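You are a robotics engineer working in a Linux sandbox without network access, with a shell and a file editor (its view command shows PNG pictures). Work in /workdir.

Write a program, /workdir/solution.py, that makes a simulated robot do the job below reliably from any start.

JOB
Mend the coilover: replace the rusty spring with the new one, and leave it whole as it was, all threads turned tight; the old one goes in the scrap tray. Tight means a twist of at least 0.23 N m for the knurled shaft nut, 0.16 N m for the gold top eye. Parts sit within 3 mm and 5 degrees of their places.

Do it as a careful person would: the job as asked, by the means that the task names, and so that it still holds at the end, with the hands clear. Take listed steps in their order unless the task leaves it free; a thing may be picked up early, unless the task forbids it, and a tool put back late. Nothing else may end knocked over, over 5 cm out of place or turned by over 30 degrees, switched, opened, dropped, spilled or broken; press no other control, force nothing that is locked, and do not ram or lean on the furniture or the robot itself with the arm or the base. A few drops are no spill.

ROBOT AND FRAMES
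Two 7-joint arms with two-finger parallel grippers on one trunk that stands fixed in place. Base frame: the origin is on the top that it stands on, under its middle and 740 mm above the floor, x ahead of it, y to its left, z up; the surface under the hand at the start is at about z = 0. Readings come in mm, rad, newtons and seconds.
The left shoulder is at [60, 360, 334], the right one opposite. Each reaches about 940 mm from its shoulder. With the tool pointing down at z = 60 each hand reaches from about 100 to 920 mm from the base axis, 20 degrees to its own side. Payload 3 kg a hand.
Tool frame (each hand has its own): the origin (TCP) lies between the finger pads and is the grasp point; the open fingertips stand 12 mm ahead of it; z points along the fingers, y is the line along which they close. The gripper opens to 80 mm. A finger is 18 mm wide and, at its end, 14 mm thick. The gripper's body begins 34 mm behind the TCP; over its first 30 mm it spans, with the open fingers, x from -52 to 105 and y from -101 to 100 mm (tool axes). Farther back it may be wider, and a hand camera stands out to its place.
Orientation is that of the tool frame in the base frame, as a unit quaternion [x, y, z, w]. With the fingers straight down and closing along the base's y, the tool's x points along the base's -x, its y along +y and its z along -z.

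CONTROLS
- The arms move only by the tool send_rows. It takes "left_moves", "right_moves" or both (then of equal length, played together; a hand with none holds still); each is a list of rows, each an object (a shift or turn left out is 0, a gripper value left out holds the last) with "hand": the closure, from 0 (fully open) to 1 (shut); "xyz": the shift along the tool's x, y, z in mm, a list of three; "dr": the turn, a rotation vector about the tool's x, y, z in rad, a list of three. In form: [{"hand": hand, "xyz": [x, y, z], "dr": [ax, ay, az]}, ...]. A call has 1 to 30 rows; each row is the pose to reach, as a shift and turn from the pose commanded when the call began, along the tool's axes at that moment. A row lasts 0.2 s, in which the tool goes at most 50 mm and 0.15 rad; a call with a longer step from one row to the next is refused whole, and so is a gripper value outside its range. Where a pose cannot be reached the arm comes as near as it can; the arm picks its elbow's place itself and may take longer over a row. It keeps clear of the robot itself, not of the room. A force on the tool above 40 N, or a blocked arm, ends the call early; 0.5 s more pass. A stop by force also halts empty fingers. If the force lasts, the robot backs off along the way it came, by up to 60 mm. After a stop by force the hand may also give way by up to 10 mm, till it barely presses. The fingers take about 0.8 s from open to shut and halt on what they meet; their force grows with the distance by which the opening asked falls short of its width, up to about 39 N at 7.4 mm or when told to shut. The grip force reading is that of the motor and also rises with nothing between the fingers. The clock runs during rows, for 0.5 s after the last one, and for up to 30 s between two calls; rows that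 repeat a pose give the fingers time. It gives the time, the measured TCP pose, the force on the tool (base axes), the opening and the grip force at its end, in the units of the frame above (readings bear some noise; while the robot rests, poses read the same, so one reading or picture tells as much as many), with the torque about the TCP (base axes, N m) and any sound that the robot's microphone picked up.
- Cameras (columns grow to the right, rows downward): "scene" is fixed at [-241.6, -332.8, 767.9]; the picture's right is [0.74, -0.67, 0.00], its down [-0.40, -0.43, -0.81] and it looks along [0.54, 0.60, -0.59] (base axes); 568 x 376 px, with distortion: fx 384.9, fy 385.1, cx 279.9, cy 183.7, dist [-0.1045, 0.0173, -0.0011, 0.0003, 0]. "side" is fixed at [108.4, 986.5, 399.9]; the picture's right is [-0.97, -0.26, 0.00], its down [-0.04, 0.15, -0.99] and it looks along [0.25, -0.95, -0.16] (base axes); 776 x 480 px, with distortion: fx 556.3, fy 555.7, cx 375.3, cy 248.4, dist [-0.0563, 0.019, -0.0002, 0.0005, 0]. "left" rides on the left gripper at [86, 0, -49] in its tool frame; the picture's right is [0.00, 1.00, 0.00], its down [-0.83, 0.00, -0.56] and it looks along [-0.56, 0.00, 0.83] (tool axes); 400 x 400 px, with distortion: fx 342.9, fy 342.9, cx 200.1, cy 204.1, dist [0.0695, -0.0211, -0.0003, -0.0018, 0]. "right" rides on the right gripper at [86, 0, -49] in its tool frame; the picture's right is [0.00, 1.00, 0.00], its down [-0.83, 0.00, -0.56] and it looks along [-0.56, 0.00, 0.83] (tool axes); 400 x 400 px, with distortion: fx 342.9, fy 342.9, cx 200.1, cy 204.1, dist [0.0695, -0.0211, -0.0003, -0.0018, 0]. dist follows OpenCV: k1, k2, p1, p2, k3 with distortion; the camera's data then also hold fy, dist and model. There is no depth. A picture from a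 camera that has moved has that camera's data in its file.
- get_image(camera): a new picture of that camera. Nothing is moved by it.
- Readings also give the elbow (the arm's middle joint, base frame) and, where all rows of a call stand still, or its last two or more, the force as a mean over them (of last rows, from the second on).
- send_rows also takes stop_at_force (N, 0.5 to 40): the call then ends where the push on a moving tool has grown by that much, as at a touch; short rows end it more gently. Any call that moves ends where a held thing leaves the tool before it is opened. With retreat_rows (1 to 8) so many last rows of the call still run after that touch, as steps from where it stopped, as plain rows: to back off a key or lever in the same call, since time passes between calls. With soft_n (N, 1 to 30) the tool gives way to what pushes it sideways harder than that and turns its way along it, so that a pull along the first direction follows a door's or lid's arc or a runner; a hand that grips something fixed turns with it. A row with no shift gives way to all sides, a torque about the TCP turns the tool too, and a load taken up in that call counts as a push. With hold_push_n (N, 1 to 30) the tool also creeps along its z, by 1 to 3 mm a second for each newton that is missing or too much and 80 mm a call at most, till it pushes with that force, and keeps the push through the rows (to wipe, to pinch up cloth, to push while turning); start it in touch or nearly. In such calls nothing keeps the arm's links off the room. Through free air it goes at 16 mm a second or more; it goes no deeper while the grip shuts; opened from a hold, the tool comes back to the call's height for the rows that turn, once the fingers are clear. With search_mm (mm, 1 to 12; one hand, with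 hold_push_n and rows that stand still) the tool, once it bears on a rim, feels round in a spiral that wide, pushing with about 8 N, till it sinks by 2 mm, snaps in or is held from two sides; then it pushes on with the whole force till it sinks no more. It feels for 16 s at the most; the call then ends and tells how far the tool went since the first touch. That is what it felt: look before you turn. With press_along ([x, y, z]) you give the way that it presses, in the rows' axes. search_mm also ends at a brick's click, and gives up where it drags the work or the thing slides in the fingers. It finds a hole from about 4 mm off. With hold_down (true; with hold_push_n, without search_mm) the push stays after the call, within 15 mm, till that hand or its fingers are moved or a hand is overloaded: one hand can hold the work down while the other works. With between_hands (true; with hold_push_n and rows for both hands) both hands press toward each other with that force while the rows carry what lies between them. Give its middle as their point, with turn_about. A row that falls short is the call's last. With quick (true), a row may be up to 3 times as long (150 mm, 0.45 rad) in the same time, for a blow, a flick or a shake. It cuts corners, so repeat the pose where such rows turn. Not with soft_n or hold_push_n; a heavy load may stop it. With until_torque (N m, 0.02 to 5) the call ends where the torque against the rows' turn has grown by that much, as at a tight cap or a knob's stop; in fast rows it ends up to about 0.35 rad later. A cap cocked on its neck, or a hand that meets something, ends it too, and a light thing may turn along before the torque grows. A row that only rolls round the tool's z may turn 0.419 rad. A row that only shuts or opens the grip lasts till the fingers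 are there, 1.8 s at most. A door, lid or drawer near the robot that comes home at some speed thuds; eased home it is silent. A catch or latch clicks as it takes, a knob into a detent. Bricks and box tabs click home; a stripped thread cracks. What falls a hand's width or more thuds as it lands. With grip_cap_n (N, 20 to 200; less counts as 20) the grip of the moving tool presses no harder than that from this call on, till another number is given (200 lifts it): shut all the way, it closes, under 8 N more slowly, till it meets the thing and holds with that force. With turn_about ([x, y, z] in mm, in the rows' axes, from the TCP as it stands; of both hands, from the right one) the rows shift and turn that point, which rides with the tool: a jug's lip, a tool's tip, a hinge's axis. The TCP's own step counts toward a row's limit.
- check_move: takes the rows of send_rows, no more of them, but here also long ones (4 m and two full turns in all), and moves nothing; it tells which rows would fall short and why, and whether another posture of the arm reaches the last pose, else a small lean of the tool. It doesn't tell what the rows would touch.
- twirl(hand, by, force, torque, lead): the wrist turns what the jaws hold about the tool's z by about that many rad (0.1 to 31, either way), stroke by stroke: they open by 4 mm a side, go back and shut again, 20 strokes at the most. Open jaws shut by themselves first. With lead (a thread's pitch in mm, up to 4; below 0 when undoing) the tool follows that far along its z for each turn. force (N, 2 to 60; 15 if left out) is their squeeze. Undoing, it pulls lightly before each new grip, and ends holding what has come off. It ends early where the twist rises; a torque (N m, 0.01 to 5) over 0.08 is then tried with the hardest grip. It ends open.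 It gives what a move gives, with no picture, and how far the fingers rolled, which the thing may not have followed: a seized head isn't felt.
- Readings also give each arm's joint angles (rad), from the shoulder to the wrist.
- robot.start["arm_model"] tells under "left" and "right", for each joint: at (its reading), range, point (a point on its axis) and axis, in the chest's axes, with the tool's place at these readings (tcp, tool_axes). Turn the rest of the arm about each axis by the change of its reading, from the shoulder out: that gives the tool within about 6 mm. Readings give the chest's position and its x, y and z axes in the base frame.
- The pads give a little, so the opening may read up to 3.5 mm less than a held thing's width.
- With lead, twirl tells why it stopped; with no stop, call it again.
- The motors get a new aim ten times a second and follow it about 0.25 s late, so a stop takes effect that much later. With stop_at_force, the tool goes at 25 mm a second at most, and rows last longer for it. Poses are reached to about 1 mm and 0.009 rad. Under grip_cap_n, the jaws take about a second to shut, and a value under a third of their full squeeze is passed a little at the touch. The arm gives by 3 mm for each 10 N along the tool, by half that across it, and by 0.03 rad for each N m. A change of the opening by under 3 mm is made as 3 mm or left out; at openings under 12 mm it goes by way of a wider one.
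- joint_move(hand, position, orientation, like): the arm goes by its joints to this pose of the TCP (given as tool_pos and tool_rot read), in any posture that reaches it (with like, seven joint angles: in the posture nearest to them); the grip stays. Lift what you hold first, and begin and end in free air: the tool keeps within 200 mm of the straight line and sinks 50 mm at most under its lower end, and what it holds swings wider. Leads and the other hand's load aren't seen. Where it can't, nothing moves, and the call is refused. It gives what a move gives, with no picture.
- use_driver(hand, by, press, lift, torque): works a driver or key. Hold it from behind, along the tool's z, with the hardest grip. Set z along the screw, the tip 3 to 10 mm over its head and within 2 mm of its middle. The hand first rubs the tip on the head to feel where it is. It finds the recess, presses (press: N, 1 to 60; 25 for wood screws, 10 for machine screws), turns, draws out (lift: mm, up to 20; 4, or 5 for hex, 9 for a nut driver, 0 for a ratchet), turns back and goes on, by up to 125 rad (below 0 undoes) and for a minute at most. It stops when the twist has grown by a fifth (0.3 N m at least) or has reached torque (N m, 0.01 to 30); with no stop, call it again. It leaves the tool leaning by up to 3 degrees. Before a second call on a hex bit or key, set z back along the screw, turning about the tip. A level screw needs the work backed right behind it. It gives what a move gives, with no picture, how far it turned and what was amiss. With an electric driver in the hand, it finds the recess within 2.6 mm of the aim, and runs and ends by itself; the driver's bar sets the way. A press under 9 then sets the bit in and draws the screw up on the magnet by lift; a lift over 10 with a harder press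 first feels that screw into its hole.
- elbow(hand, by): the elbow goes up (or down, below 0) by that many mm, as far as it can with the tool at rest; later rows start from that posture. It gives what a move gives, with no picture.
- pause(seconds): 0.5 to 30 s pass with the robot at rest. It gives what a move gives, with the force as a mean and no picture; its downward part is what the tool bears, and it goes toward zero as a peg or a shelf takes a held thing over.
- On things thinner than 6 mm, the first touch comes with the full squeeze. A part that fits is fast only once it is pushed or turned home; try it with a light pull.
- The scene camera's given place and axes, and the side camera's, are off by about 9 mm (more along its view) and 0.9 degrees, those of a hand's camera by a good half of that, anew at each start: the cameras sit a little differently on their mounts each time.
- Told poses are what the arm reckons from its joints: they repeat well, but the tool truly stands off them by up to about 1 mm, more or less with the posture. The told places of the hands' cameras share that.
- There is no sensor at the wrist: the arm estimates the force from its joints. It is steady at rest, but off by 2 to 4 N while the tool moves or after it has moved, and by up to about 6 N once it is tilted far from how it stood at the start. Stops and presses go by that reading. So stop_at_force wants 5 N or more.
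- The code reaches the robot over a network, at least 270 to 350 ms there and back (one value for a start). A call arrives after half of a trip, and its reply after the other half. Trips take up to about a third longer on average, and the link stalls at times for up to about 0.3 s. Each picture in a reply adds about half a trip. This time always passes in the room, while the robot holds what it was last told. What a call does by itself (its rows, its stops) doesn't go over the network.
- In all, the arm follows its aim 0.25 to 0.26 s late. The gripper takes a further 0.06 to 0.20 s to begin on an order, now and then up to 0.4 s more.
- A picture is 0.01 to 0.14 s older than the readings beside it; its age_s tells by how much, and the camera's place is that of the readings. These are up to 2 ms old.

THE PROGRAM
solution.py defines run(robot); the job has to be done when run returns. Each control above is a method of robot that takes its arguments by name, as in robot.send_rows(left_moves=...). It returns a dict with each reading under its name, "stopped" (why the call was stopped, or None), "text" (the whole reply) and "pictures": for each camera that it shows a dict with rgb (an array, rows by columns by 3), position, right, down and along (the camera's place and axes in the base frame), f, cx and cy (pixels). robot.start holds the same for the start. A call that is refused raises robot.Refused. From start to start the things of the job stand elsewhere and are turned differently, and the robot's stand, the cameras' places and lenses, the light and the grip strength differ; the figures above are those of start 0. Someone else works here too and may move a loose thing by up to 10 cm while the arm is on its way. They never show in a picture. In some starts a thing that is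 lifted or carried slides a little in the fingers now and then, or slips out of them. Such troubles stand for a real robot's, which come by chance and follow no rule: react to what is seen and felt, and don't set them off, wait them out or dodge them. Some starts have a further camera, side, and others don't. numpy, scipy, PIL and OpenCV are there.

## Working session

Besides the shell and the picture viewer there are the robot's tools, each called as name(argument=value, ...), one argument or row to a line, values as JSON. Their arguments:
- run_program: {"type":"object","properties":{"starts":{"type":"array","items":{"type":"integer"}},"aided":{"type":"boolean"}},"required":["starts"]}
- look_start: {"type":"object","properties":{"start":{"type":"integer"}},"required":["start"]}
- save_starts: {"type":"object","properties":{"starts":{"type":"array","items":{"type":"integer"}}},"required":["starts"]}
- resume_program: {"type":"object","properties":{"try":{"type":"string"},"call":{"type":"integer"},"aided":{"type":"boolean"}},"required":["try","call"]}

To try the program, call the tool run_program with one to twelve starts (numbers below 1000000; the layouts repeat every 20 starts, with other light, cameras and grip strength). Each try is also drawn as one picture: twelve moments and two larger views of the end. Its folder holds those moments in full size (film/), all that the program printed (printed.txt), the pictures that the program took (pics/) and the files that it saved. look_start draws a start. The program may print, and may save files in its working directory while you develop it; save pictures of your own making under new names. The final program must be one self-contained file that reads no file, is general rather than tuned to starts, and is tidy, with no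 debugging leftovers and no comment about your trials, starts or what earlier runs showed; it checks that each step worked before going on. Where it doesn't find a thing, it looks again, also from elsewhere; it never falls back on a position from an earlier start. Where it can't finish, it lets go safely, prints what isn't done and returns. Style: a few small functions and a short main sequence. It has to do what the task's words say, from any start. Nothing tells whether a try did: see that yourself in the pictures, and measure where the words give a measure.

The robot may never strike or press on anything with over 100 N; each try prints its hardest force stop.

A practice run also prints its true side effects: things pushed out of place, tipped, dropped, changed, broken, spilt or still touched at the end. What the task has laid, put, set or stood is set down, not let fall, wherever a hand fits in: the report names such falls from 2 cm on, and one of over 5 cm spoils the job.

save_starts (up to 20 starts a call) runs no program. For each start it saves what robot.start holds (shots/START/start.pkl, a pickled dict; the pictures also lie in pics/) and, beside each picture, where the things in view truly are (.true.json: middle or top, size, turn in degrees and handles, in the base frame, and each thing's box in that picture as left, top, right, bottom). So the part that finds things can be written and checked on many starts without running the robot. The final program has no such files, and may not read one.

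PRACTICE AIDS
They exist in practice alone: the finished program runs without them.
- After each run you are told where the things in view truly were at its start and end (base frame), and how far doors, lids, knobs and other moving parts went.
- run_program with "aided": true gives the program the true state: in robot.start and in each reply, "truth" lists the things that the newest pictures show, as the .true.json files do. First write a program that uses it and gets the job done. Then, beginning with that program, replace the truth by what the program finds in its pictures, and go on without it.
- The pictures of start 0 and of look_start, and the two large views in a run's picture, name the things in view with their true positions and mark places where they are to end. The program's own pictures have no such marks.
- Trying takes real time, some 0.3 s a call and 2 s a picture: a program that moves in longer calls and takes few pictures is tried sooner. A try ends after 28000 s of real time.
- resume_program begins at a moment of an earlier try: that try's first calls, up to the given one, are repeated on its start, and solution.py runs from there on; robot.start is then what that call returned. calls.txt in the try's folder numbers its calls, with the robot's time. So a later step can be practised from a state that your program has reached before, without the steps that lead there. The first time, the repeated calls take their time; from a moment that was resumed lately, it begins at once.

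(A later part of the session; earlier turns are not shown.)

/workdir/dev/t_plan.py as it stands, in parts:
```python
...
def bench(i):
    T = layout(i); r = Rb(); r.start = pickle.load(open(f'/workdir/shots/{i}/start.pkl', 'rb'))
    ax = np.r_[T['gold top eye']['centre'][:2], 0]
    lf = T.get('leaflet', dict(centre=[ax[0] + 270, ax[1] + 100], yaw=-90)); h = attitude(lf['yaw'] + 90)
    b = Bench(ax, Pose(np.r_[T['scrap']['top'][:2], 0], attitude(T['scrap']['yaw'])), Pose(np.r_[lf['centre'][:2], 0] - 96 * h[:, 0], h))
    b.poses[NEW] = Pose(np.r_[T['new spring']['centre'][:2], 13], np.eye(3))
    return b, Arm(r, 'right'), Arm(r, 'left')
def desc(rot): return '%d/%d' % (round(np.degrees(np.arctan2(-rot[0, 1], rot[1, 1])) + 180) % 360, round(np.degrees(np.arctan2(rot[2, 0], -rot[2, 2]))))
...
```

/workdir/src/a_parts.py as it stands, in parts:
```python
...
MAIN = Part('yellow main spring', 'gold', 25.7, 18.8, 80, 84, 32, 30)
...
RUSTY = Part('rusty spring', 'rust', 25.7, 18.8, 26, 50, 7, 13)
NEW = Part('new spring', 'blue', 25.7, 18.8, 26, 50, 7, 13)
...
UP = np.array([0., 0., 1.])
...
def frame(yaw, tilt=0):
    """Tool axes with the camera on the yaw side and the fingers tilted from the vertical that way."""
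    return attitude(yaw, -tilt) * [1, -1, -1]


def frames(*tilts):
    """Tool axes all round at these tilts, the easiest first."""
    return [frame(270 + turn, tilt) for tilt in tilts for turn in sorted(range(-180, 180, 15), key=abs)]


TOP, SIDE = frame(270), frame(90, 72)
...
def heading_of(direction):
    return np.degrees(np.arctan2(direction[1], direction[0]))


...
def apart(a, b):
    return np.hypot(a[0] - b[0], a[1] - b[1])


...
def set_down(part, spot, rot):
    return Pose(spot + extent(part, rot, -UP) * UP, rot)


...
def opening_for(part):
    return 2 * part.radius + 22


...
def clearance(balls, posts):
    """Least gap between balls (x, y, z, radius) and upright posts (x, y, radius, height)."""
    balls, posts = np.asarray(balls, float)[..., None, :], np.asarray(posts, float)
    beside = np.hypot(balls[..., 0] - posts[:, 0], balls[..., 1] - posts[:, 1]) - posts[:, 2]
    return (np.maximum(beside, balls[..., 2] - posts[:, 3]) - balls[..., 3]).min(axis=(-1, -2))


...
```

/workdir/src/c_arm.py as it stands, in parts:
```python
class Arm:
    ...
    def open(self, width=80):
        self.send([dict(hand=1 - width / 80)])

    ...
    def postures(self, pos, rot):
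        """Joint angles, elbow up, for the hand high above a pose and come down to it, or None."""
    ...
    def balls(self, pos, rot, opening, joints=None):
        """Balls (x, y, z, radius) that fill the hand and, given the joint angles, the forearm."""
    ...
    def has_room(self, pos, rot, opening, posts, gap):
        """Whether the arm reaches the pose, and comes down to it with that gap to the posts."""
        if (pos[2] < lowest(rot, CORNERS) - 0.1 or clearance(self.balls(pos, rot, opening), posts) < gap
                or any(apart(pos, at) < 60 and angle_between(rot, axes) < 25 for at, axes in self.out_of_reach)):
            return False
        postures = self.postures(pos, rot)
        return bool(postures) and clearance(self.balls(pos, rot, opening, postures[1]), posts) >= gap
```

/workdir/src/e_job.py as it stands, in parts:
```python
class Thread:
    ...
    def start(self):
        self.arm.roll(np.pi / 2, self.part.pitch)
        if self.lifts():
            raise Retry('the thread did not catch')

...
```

```bash
cd /workdir && cat src_v1/c_* | sed -n 60,150p; cat dev/t_plan.py >/dev/null; cd dev && time python3 t_plan.py; cat vis.py
```

```text
        if turn < 0.9 and sideways(rot) == sideways(self.rot) and not self.resting:
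            return self.move(pos, rot) if apart(pos, self.pos) < 25 else self.travel(pos, rot)
        above = np.r_[pos[:2], max(pos[2], SWING_HEIGHT)]
        joints = self.solve(above, rot)
        if joints is None:
            raise Retry(f'the {self.side} arm cannot get there')
        self.swing(above, rot, joints)
        self.move(pos, rot)

    def swing(self, pos, rot, joints):
        self.rise(SWING_HEIGHT)
        self.reply = self.robot.joint_move(hand=self.side, position=list(pos), like=list(joints),
                                           orientation=list(Rotation.from_matrix(rot).as_quat()))
        self.resting = False

    def rest(self):
        """Folds the arm away, with the shoulder's narrow side to the table."""
        if not self.resting:
            self.swing(*self.skeleton(REST_POSTURE)[:2], REST_POSTURE)
        self.resting = True

    def roll(self, angle, pitch=0, **options):
        """Turns about the tool's z, following a thread of that pitch."""
        steps = np.linspace(0, angle, int(abs(angle) / 0.35) + 2)[1:]
        return self.send([dict(dr=[0, 0, a], xyz=[0, 0, a * pitch / (2 * np.pi)]) for a in steps], **options)

    def open(self, width=80):
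        self.send([dict(hand=max(0, 1 - width / 80))])

    def close(self):
        self.send([dict(hand=1)])

    def skeleton(self, joints):
        """Tool position and axes, and a point on each joint's axis with its direction."""
        axes = self.model['axis'] / np.linalg.norm(self.model['axis'], axis=1, keepdims=True)
        turns = Rotation.from_rotvec(axes * (joints - self.model['at'])[:, None]).as_matrix()
        rot, shift, points, directions = np.eye(3), self.chest, [], []
        for point, axis, turn in zip(self.model['point'], axes, turns):
            points.append(rot @ point + shift)
            directions.append(rot @ axis)
            rot, shift = rot @ turn, shift + rot @ (point - turn @ point)
        return rot @ self.model['tcp'] + shift, rot @ self.model['tool_axes'].T, np.array(points), np.array(directions)

    def solve(self, pos, rot):
        """Joint angles for a pose, elbow up and off the joints' limits, or None."""
        mirror = self.model['axis'][0, 2]
        bearing = mirror * np.arctan2(*(pos - self.shoulder)[1::-1])
        last = (bearing - mirror * np.arctan2(-rot[0, 1], rot[1, 1]) + 1.25 * np.pi) % (2 * np.pi) - 1.25 * np.pi
        joints = np.array(SIDE_POSTURE if sideways(rot) else [bearing, 0.3, 0, 2.1, 0, 0.75, last])
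        for _ in range(40):
            tcp, axes, points, directions = self.skeleton(joints)
            error = np.r_[(pos - tcp) / 300, Rotation.from_matrix(rot @ axes.T).as_rotvec()]
            if np.linalg.norm(error) < 0.003:
                return joints
            jacobian = np.vstack([np.cross(directions, tcp - points).T / 300, directions.T])
            change = jacobian.T @ np.linalg.solve(jacobian @ jacobian.T + 1e-3 * np.eye(6), error)
            joints = np.clip(joints + change * min(1, 0.4 / abs(change).max()), *(self.model['range'] + [0.08, -0.08]).T)
        return None

    def balls(self, pos, rot, opening=80, joints=None):
        """Balls (x, y, z, radius) that fill the hand and, given the joint angles, the forearm."""
        fingers = [(0, side * (opening / 2 + out), z, radius) for side in (-1, 1)
                   for out, z, radius in ((7, 3, 9), (12, -12, 10), (20, -26, 12))]
        body = [(x, y, z, 20) for x in (-32, 12) for y in range(-81, 82, 27) for z in (-54, -80)]
        balls = np.array(fingers + body + [(55, 0, -58, 22), (83, 0, -58, 22), (0, 0, -130, 48), (0, 0, -190, 52)], float)
        balls[:, :3] = balls[:, :3] @ rot.T + pos
        if joints is None:
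            return balls
        points = self.skeleton(joints)[2]
        return np.vstack([balls, np.c_[np.linspace(points[5], points[3], 6), np.full(6, 72)]])
0 [318. 170.] tower [460 -20] 120/72 330/0 195/0 210/0 285/0 300/0  |  r270/0>210/0 |  r30/0>270/0 r120/72>90/72 |  r330/0>270/0 1.7s
1 [268.  70.] tower [ 440 -120] 120/72 300/0 330/0 240/0 300/0 195/0  |  r270/0>300/0 r285/0>300/0 r285/0>300/0 r285/0>300/0 r285/0>300/0 r285/0>300/0 LOOP |  r240/0>270/0 r120/72>90/72 |  r300/0>270/0 11.6s
2 [368. -30.] tower [220 100] 90/72 285/0 210/0 270/0 75/0 15/0  |  r270/0>210/0 |  r270/0>270/0 r90/72>90/72 |  r285/0>270/0 5.1s
3 [268. 170.] tower [ 340 -140] 90/72 270/0 195/0 0/0 210/0 105/0  |  r270/20>285/20 |  l225/50>60/50 r270/0>315/0 r315/0>315/0 r315/0>315/0 r315/0>315/0 r315/0>315/0 LOOP |  r270/0>270/0 15.5s
4 [368.  70.] tower [480  80] 120/72 195/0 330/0 285/0 240/0 270/0  |  r255/0>240/0 |  r285/0>255/0 r120/72>90/72 |  r195/0>270/0 0.3s
5 [368. 120.] tower [220 120] 90/72 270/0 195/0 255/0 270/0 255/0  |  r270/0>180/0 |  r270/0>270/0 r90/72>90/72 |  r270/0>270/0 0.3s
6 [318. 170.] tower [180 160] 90/72 345/0 210/0 315/0 210/0 255/0  |  r270/0>240/0 |  r315/20>270/20 r90/72>90/72 |  r345/0>270/0 0.7s
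7 [368. 220.] tower [220 220] 90/72 270/0 180/0 315/0 255/0 15/0  |  r285/0>300/0 |  r90/20>210/20 r90/72>90/72 |  r270/0>270/0 0.9s
8 [318. 120.] tower [180 120] 90/72 315/0 210/0 300/0 240/0 255/0  |  r270/0>210/0 |  r255/20>270/20 r90/72>90/72 |  r315/0>270/0 0.2s
9 [318.  70.] tower [140 220] 105/72 270/0 285/0 210/0 345/0 270/0  |  r165/20>270/20 |  r195/0>195/0 r210/0>195/0 r210/0>195/0 r210/0>195/0 r210/0>195/0 r210/0>195/0 LOOP |  r270/0>270/0 6.1s
10 [268. 120.] tower [420  40] 90/72 270/0 195/0 195/0 330/0 300/0  |  r270/0>285/0 r285/0>285/0 r285/0>285/0 r285/0>285/0 r285/0>285/0 r285/0>285/0 LOOP |  r285/0>270/0 r90/72>90/72 |  r270/0>270/0 9.9s
11 [368. 120.] tower [220 120] 90/72 270/0 195/0 300/0 315/0 315/0  |  r270/0>300/0 |  r270/0>270/0 r90/72>90/72 |  r270/0>270/0 0.5s
12 [318.  20.] tower [480 -20] 90/72 315/0 330/0 255/0 210/0 270/0  |  r270/0>300/0 r285/0>300/0 r285/0>300/0 r285/0>300/0 r285/0>300/0 r285/0>300/0 LOOP |  r270/0>270/0 r90/72>90/72 |  r315/0>270/0 6.4s
13 [368.  20.] tower [200  60] 105/72 225/0 195/0 255/0 345/0 270/0  |  r270/0>210/0 |  r255/20>270/20 r105/72>90/72 |  r225/0>270/0 1.4s
14 [268.  20.] tower [ 280 -320] 90/72 165/0 330/0 90/0 270/0 210/0  |  r180/50>300/50 r195/0>315/0 |  r270/0>270/0 r270/0>270/0 r270/0>270/0 r270/0>270/0 r270/0>270/0 r270/0>270/0 LOOP |  r165/0>270/0 8.7s
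15 [318.  70.] tower [540   0] 60/72 225/0 345/0 210/0 270/0 270/0  |  r255/0>300/0 |  r285/0>255/0 r60/72>90/72 |  r225/0>270/0 3.1s
16 [218.  70.] tower [400 -20] 120/72 270/0 345/0 285/0 315/0 270/0  |  r255/0>180/0 r180/0>180/0 r180/0>180/0 r180/0>180/0 r180/0>180/0 r180/0>180/0 LOOP |  l30/35>300/35 r45/0>255/0 r120/72>90/72 |  r270/0>270/0 21.3s
17 [368.  70.] tower [220 100] 90/72 270/0 195/0 300/0 300/0 270/0  |  r270/0>225/0 |  r270/20>270/20 r90/72>90/72 |  r270/0>270/0 0.5s
18 [368.  70.] tower [220 100] 90/72 270/0 195/0 330/0 225/0 270/0  |  r270/0>315/0 |  r285/35>270/35 r90/72>90/72 |  r270/0>270/0 0.8s
19 [268.  70.] tower [380  80] 120/72 195/0 330/0 240/0 300/0 270/0  |  r240/0>285/0 r285/0>285/0 r285/0>285/0 r285/0>285/0 r285/0>285/0 r285/0>285/0 LOOP |  r270/20>240/20 r120/72>90/72 |  r195/0>270/0 1.8s
import pickle, glob, sys, time
def src(*names): return ''.join(open(f'/workdir/src/{n}.py').read() for n in names)
def looks(folder, tag=None):
    import cv2
    out = []
    with open(folder + '/looks.pkl', 'rb') as f:
        while True:
            try: d = pickle.load(f)
            except EOFError: return out
            if tag is None or d['tag'].startswith(tag):
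                d['pic']['rgb'] = cv2.imdecode(d['pic']['rgb'], 1); out.append(d)
real	1m37.562s
user	1m37.434s
sys	0m0.123s
```

```bash
cd /workdir/dev && cat > t_d1.py <<'E'
from t_plan import *
for i in range(20):
    b, R, L = bench(i); print(i, 'damper', b.axis[:2], 'tray', b.tray.middle[:2], round(heading_of(b.tray.rot[:,0])), 'new', b.poses[NEW].middle[:2], 'leaf', b.leaflet.middle[:2], round(heading_of(b.leaflet.rot[:,0])), end=' ')
    posts = b.posts(RUSTY, 4); spot = b.tray.middle + 4 * UP
    out = []
    for tilt in (0, 20):
        best = (-99, '')
        n = 0
        for rot in frames(tilt):
            pos = spot + 20 * UP + 3 * UP
            p = R.postures(pos, rot)
            if p:
                n += 1
                best = max(best, (round(clearance(R.balls(pos, rot, opening_for(RUSTY), p[1]), posts)), desc(rot), round(clearance(R.balls(pos, rot, opening_for(RUSTY)), posts))))
        out.append((n, best))
    print(out)
E
python3 t_d1.py; python3 - <<'E'
import pickle,numpy as np
np.set_printoptions(precision=2,suppress=True)
s=pickle.load(open('/workdir/shots/0/start.pkl','rb'))
for k,v in s['arm_model']['right'].items(): print(k,np.array(v))
E
```

```text
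0 damper [318. 170.] tray [322. -40.] -92 new [198. 177.] leaf [492. 270.] 0 [(22, (10, '30/0', 10)), (22, (7, '30/20', 7))]
1 damper [268.  70.] tray [ 289. -202.] -112 new [133.  41.] leaf [442. 170.] 0 [(0, (-99, '')), (17, (5, '315/20', 5))]
2 damper [368. -30.] tray [ 388. -234.] -95 new [406. 276.] leaf [528. 100.] 5 [(24, (8, '30/0', 8)), (19, (5, '330/20', 5))]
3 damper [268. 170.] tray [457. -21.] -118 new [220. 307.] leaf [450. 396.] -5 [(21, (10, '300/0', 10)), (22, (7, '300/20', 7))]
4 damper [368.  70.] tray [ 469. -258.] -65 new [360. 290.] leaf [481. 372.] -13 [(21, (8, '240/0', 8)), (23, (5, '60/20', 5))]
5 damper [368. 120.] tray [ 438. -118.] -54 new [329. 255.] leaf [450. 400.] 0 [(21, (8, '180/0', 8)), (22, (5, '240/20', 5))]
6 damper [318. 170.] tray [271. -96.] -82 new [293. 332.] leaf [492. 270.] 0 [(24, (7, '45/0', 7)), (19, (5, '345/20', 5))]
7 damper [368. 220.] tray [429. -76.] -118 new [320. 423.] leaf [481. 254.] 14 [(22, (10, '300/0', 10)), (22, (7, '300/20', 7))]
8 damper [318. 120.] tray [ 514. -128.] -92 new [284. 224.] leaf [412. 332.] -8 [(21, (10, '30/0', 10)), (21, (7, '30/20', 7))]
9 damper [318.  70.] tray [ 349. -222.] -51 new [228.  49.] leaf [492. 170.] 0 [(24, (8, '75/0', 8)), (18, (5, '75/20', 5))]
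10 damper [268. 120.] tray [ 251. -237.] -104 new [161. 217.] leaf [441. 315.] 4 [(0, (-99, '')), (0, (-99, ''))]
11 damper [368. 120.] tray [ 363. -121.] -114 new [282. 338.] leaf [459. 198.] 9 [(22, (8, '300/0', 8)), (20, (5, '300/20', 5))]
12 damper [318.  20.] tray [ 283. -164.] -90 new [246. 149.] leaf [450. 271.] -2 [(0, (-99, '')), (16, (7, '150/20', 7))]
13 damper [368.  20.] tray [ 393. -186.] -90 new [343. 136.] leaf [485. 179.] 2 [(22, (9, '330/0', 9)), (20, (7, '330/20', 7))]
14 damper [268.  20.] tray [ 443. -282.] -106 new [195. 153.] leaf [398.  64.] 12 [(22, (10, '195/0', 10)), (21, (8, '195/20', 8))]
15 damper [318.  70.] tray [ 407. -167.] -123 new [211. 135.] leaf [506. 289.] -7 [(21, (10, '180/0', 10)), (21, (6, '300/20', 6))]
16 damper [218.  70.] tray [ 261. -142.] -67 new [ 69. 170.] leaf [409. 267.] -6 [(0, (-99, '')), (16, (5, '225/20', 5))]
17 damper [368.  70.] tray [ 449. -212.] -72 new [330. 176.] leaf [438. 233.] 7 [(22, (10, '345/0', 10)), (22, (6, '345/20', 6))]
18 damper [368.  70.] tray [ 485. -212.] -107 new [410. 192.] leaf [542. 170.] 0 [(21, (10, '195/0', 10)), (23, (7, '195/20', 7))]
19 damper [268.  70.] tray [ 213. -181.] -69 new [260. 193.] leaf [433. 381.] -12 [(0, (-99, '')), (12, (1, '165/20', 5))]
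at [ 0.51  0.06  0.09  1.67 -0.01  1.4   0.6 ]
range [[-2.86  2.86]
 [-1.73  1.73]
 [-2.86  2.86]
 [ 0.1   3.04]
 [-2.86  2.86]
 [-0.58  3.12]
 [-3.65  2.08]]
point [[  60.  -360.     0. ]
 [  60.  -360.     0. ]
 [  77.7 -350.1  315.4]
 [ 145.8 -303.8  310.1]
 [ 470.6  -83.6  327.6]
 [ 470.6  -83.6  327.6]
 [ 543.4  -34.1  220.6]]
axis [[ 0.    0.    1.  ]
 [-0.49  0.87  0.  ]
 [ 0.06  0.03  1.  ]
 [-0.56  0.83  0.01]
 [ 0.82  0.55 -0.17]
 [-0.56  0.83 -0.  ]
 [ 0.    0.   -1.  ]]
slides [False False False False False False False]
tcp [543.4 -34.1 120.6]
tool_axes [[-1.  0. -0.]
 [ 0.  1.  0.]
 [ 0.  0. -1.]]
```

```bash
cd /workdir/runs && for i in 200 201 202 203 204 205 206 207 208 209 210 211; do echo -n "$i: "; grep -m1 -i "tower" 024_start$i/log.txt | cut -c1-150; done; cat ../dev/trace.py | head -50
```

```text
200: survey [319.  170.8   0. ] true [318.0, 170.0, 223.0] tray Pose(foot=array([325.5, -31.8,   0. ]), heading=np.float64(87.5), lying=False) new [202.5 1
201: survey [269.1  68.3   0. ] true [268.0, 70.0, 223.0] tray Pose(foot=array([ 290.2, -198.2,    0. ]), heading=np.float64(68.75), lying=False) new [136.
202: survey [367.7 -30.2   0. ] true [368.0, -30.0, 223.0] tray Pose(foot=array([ 386.2, -237.2,    0. ]), heading=np.float64(85.0), lying=False) new [408.
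203: survey [268.5 170.    0. ] true [268.0, 170.0, 223.0] tray Pose(foot=array([455.2, -28. ,   0. ]), heading=np.float64(62.5), lying=False) new [221.9 2
204: survey [368.8  69.1   0. ] true [368.0, 70.0, 223.0] tray Pose(foot=array([ 471. , -261.2,    0. ]), heading=np.float64(115.0), lying=False) new [358.
205: survey [368.6 119.7   0. ] true [368.0, 120.0, 223.0] tray Pose(foot=array([ 438. , -118.8,    0. ]), heading=np.float64(126.25), lying=False) new [32
206: survey [317.7 169.3   0. ] true [318.0, 170.0, 223.0] tray Pose(foot=array([270. , -99.2,   0. ]), heading=np.float64(97.5), lying=False) new [291.2 3
207: survey [370.4 220.2   0. ] true [368.0, 220.0, 223.0] tray Pose(foot=array([433.5, -71.5,   0. ]), heading=np.float64(61.25), lying=False) new [322.5 
208: survey [317.3 118.8   0. ] true [318.0, 120.0, 223.0] tray Pose(foot=array([ 495.8, -129.2,    0. ]), heading=np.float64(86.25), lying=False) new [274
209: survey [319.   68.9   0. ] true [318.0, 70.0, 223.0] tray Pose(foot=array([ 348., -220.,    0.]), heading=np.float64(128.75), lying=False) new [227.5 
210: survey [269.  120.1   0. ] true [268.0, 120.0, 223.0] tray Pose(foot=array([ 257.2, -232.8,    0. ]), heading=np.float64(76.25), lying=False) new [168
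211: survey [368.5 121.3   0. ] true [368.0, 120.0, 223.0] tray Pose(foot=array([ 363. , -115.8,    0. ]), heading=np.float64(66.25), lying=False) new [282

def _wrap(cls, name, show):
    f = getattr(cls, name)
    def g(self, *a, **k):
        try: r = f(self, *a, **k)
        except Retry as e:
            show(self, a, 'RETRY %s' % e); raise
        show(self, a, r); return r
    setattr(cls, name, g)
def _tru(arm, part):
    return [(t['centre'], t['yaw'], t['tilt']) for t in arm.reply.get('truth', []) if t['name'] == part.name]
def _st(job): a = job.arm; return 't%d %s %s %s w%.1f g%.0f F%s' % (a.reply['clock'], a.side[0], a.pos, desc(a.rot), a.width, a.read('gripper_force'), a.read('wrist_force'))
_wrap(Job, 'find', lambda j, a, r: print('find', a[0].name, a[1], r if isinstance(r, str) else (r[0].foot, round(r[0].heading), r[0].lying), _st(j)))
for _n in ('pick', 'put', 'slide_on', 'unscrew', 'let_go'):
    _wrap(Job, _n, lambda j, a, r, n=_n: print('  ', n, r or '', _st(j), _tru(j.arm, a[0])))
_send = Arm.send
def send(self, rows, **o):
    try: return _send(self, rows, **o)
    finally:
        st = self.reply['stopped']; snd = [l for l in self.reply['text'].split('\n') if 'sound' in l or 'heard' in l]
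        if snd or (st and 'as much as was asked' not in st): print('      STOP t%d' % self.reply['clock'], self.pos, (st or '')[:110], snd)
Arm.send = send
_close = Arm.close
def close(self):
    p = self.pos; _close(self)
    if self.pos[2] > 150 and apart(p, self.pos) > 0.9: print('      close shift', self.pos - p, desc(self.rot))
Arm.close = close
_survey = Job.survey
def survey(self):
    _survey(self); b = self.bench
    print('survey', b.axis, 'true', TRUTH.get('gold top eye', {}).get('centre'), 'tray', b.tray, 'new', b.poses[NEW].foot, 'tower', b.tower, desc(b.tower_side), 'cam', self.right.camera_error[:3], np.degrees(self.right.camera_error[3:]), list(self.right.reply['pictures']))
Job.survey = survey
_run = run
def run(robot):
    try: _run(robot)
    except Exception:
        import traceback; traceback.print_exc(file=sys.stdout); print('CRASH', file=sys.stderr)
```

```bash
cd /workdir/runs && for i in 200 201 202 203 204 205 206 207 208 209 210 211; do echo -n "$i: "; grep -m1 -o "tower.\{32\}" 024_start$i/log.txt; done; cd ../dev; cat > t_d2.py <<'E'
from t_plan import *
for i in (0, 3, 9, 14, 15, 16):
    b, R, L = bench(i); posts = b.posts()
    def side_poses(spot, rot): return [(point(MAIN, set_down(MAIN, spot, np.eye(3)), rot), rot) for point in (grasp_point, look_point)]
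    at = np.vstack([R.balls(pos, rot, 80, R.postures(pos, rot)[1]) for pos, rot in side_poses(b.axis, SIDE)])
    print('layout', i, b.axis[:2], 'cols y=300..-380')
    for x in range(560, 139, -20):
        row = ''
        for y in range(300, -381, -20):
            spot = np.array([x, y, 0.])
            if min(apart(spot, b.poses[NEW].middle), apart(spot, b.tray.middle)) < 117: row += 'o'
            elif clearance([(*spot, 60)], posts) < 0: row += '#'
            elif clearance(at, [(x, y, 28, 115)]) < 12: row += 'a'
            elif not any(all(R.postures(*p) for p in side_poses(spot, frame(yaw, 72))) for yaw in (90, 60, 120)): row += 'k'
            else: row += '.' if any(all(R.has_room(*p, 80, posts, 12) for p in side_poses(spot, frame(yaw, 72))) for yaw in (90, 75, 105, 60, 120)) else 'c'
        print(x, row)
    if i == 3: break
E
time python3 t_d2.py
```

```text
200: tower [460. -40.   0.] 120/72 cam [-2
201: tower [ 440. -180.    0.] 105/72 cam 
202: tower [ 520. -180.    0.] 120/72 cam 
203: tower [380. 180.   0.] 120/72 cam [  
204: tower [480.  80.   0.] 120/72 cam [-1
205: tower [220. 120.   0.] 90/72 cam [-1.
206: tower [180. 160.   0.] 90/72 cam [ 1.
207: tower [220. 220.   0.] 90/72 cam [ 0.
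208: tower [440. 140.   0.] 105/72 cam [ -
209: tower [440.  80.   0.] 105/72 cam [-3
210: tower [420.  60.   0.] 90/72 cam [  1
211: tower [220. 120.   0.] 90/72 cam [-0.
layout 0 [318. 170.] cols y=300..-380
560 ################...................
540 ################...................
520 ################...................
500 ################...................
480 ################...................
460 ###############....................
440 ##################.................
420 ccc########a##ooooooo##............
400 cc###########ooooooooo##...........
380 c###########ooooooooooo#...........
360 c###########ooooooooooo#...........
340 c###########ooooooooooo#...........
320 c###########ooooooooooo#...........
300 c###oooooo##ooooooooooo#...........
280 c#ooooooooo#ooooooooooo#...........
260 c#oooooooooo#ooooooooo##...........
240 cooooooooooo#ooooooooo##...........
220 cooooooooooo###ooooo###kkkcccccc...
200 #oooooooooooaaaaackkkkkkkkkkcc#####
180 #oooooooooooaaacckkkkkkkkkkk#######
160 #oooooooooooccckkkkkkkkkkkk########
140 ##oooooooooocckkkkkkkkkkkkk########
layout 3 [268. 170.] cols y=300..-380
560 ##########cc##ooooo#c..............
540 ##########c#ooooooooo..............
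520 ##########c#ooooooooo##............
500 ###########ooooooooooo##...........
480 ###########ooooooooooo##...........
460 ###########ooooooooooo##...........
440 ###########ooooooooooo##...........
420 ###########ooooooooooo#............
400 #########a#ooooooooooo#............
380 ########aaa#ooooooooo#.............
360 cc##########aooooooo##.............
340 c############aa######a.............
320 ooo##########aaaa###aaa............
300 oooo##########aaaaaaaaa............
280 ooooo#########aaaaaaaaa............
260 oooooo########aaaaaaaaa............
240 oooooo########aaaaaaaaa............
220 oooooo#######aaaaaaaaaakkkcccccc...
200 oooooo#######aaaaaaaaakkkkkkcc#####
180 oooooo######aaaaaaaakkkkkkkk#######
160 ooooo#####aaaaaaakkkkkkkkkk########
140 ooooccccaaaaaaaakkkkkkkkkkk########
real	0m15.447s
user	0m15.479s
sys	0m0.067s
```

```bash
cd /workdir/dev; cat > t_d2.py <<'E'
from t_plan import *
np.set_printoptions(precision=2)
b, R, L = bench(3)
for arm in (R, L):
  print('top-down reach z=20 (yaw 270, 180, 0); digits = count')
  for x in range(600, 59, -40):
    print(x, ' '.join(''.join(str(sum(bool(arm.postures(np.array([x, y, z]), frame(yaw, t))) for yaw in (270, 180, 0, 90))) for y in range(440, -441, -40)) for z, t in ((20., 0), (110., 0), (20., 20), (20., 35))))
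print(R.postures(np.array([340, -140, 111.]), frame(270)), R.postures(np.array([340, -140, 111.]), frame(315)))
E
time python3 t_d2.py
```

```text
top-down reach z=20 (yaw 270, 180, 0); digits = count
600 00000003333333444444444 00000003333333444444444 00000111134444444444444 00001112223444444433333
560 00000033333333344444444 00000033333333344444444 00001111333444444444444 00011111244444444433333
520 00000333333333344444444 00000333333333344444444 00001113333444444444444 00011111344444444333333
480 00003333333333334444444 00003333333333334444444 00011133333444444444444 00111112334444443333333
440 00003333333333334444444 00003333333333334444444 00011233333344444333333 00112223333444443333333
400 00033333333333334444444 00033333333333333444444 00112333333334444333333 00112323333344433333333
360 00043333333333344444044 00043333333333333000000 01112333333334443333333 01112233333334433333333
320 00444433333333444000000 00444433333333330000000 11223333333333433333333 11112233333333433333333
280 00444444333334410000000 00444444333333000000000 12233333333333322221012 12122333333333222223332
240 00444444444444100000000 00444444444333000000000 12334433334333232000000 12222333333333322221112
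200 00444444444444010000000 00444444444440000000000 12334444444333220000000 12332333333333322200000
160 04444444444440000000000 04444444444440000000000 12344444444333210000000 12333433333333322000000
120 04444444444440000000000 04444444444410000000000 13344444444333300000000 12333433333333320000000
80 04444444444440000000000 04444444444400000000000 13344444444333300000000 13333433333333310000000
top-down reach z=20 (yaw 270, 180, 0); digits = count
600 44444444433333330000000 44444444433333330000000 44444444444443111100000 33333444444432221110000
560 44444444333333333000000 44444444333333333000000 44444444444433311110000 33333444444444211111000
520 44444444333333333300000 44444444333333333300000 44444444444433331110000 33333344444444311111000
480 44444443333333333330000 44444443333333333330000 44444444444433333111000 33333334444443321111100
440 44444443333333333330000 44444443333333333330000 33333344444333333211000 33333334444433332221100
400 44444443333333333333000 44444433333333333333000 33333344443333333321100 33333333444333332321100
360 44044444333333333334000 00000033333333333334000 33333334443333333321110 33333333443333333221110
320 00000044433333333444400 00000003333333333444400 33333333433333333332211 33333333433333333221111
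280 00000001443333344444400 00000000033333344444400 21012222333333333333221 23332222233333333322121
240 00000000144444444444400 00000000033344444444400 00000023233343333443321 21112222333333333322221
200 00000001044444444444400 00000000004444444444400 00000002233344444443321 00000222333333333323321
160 00000000004444444444440 00000000004444444444440 00000001233344444444321 00000022333333333433321
120 00000000004444444444440 00000000000444444444440 00000000333344444444331 00000002333333333433321
80 00000000004444444444440 00000000000444444444440 00000000333344444444331 00000001333333333433331
(array([ 0.67, -0.63, -0.  ,  2.59, -0.  ,  1.18, -0.9 ]), array([ 0.67, -0.05, -0.  ,  2.86, -0.  ,  0.33, -0.9 ])) (array([ 0.67, -0.63, -0.  ,  2.59, -0.  ,  1.18, -1.69]), array([ 0.67, -0.05, -0.  ,  2.86, -0.  ,  0.33, -1.69]))
real	0m46.531s
user	0m46.630s
sys	0m0.056s
```

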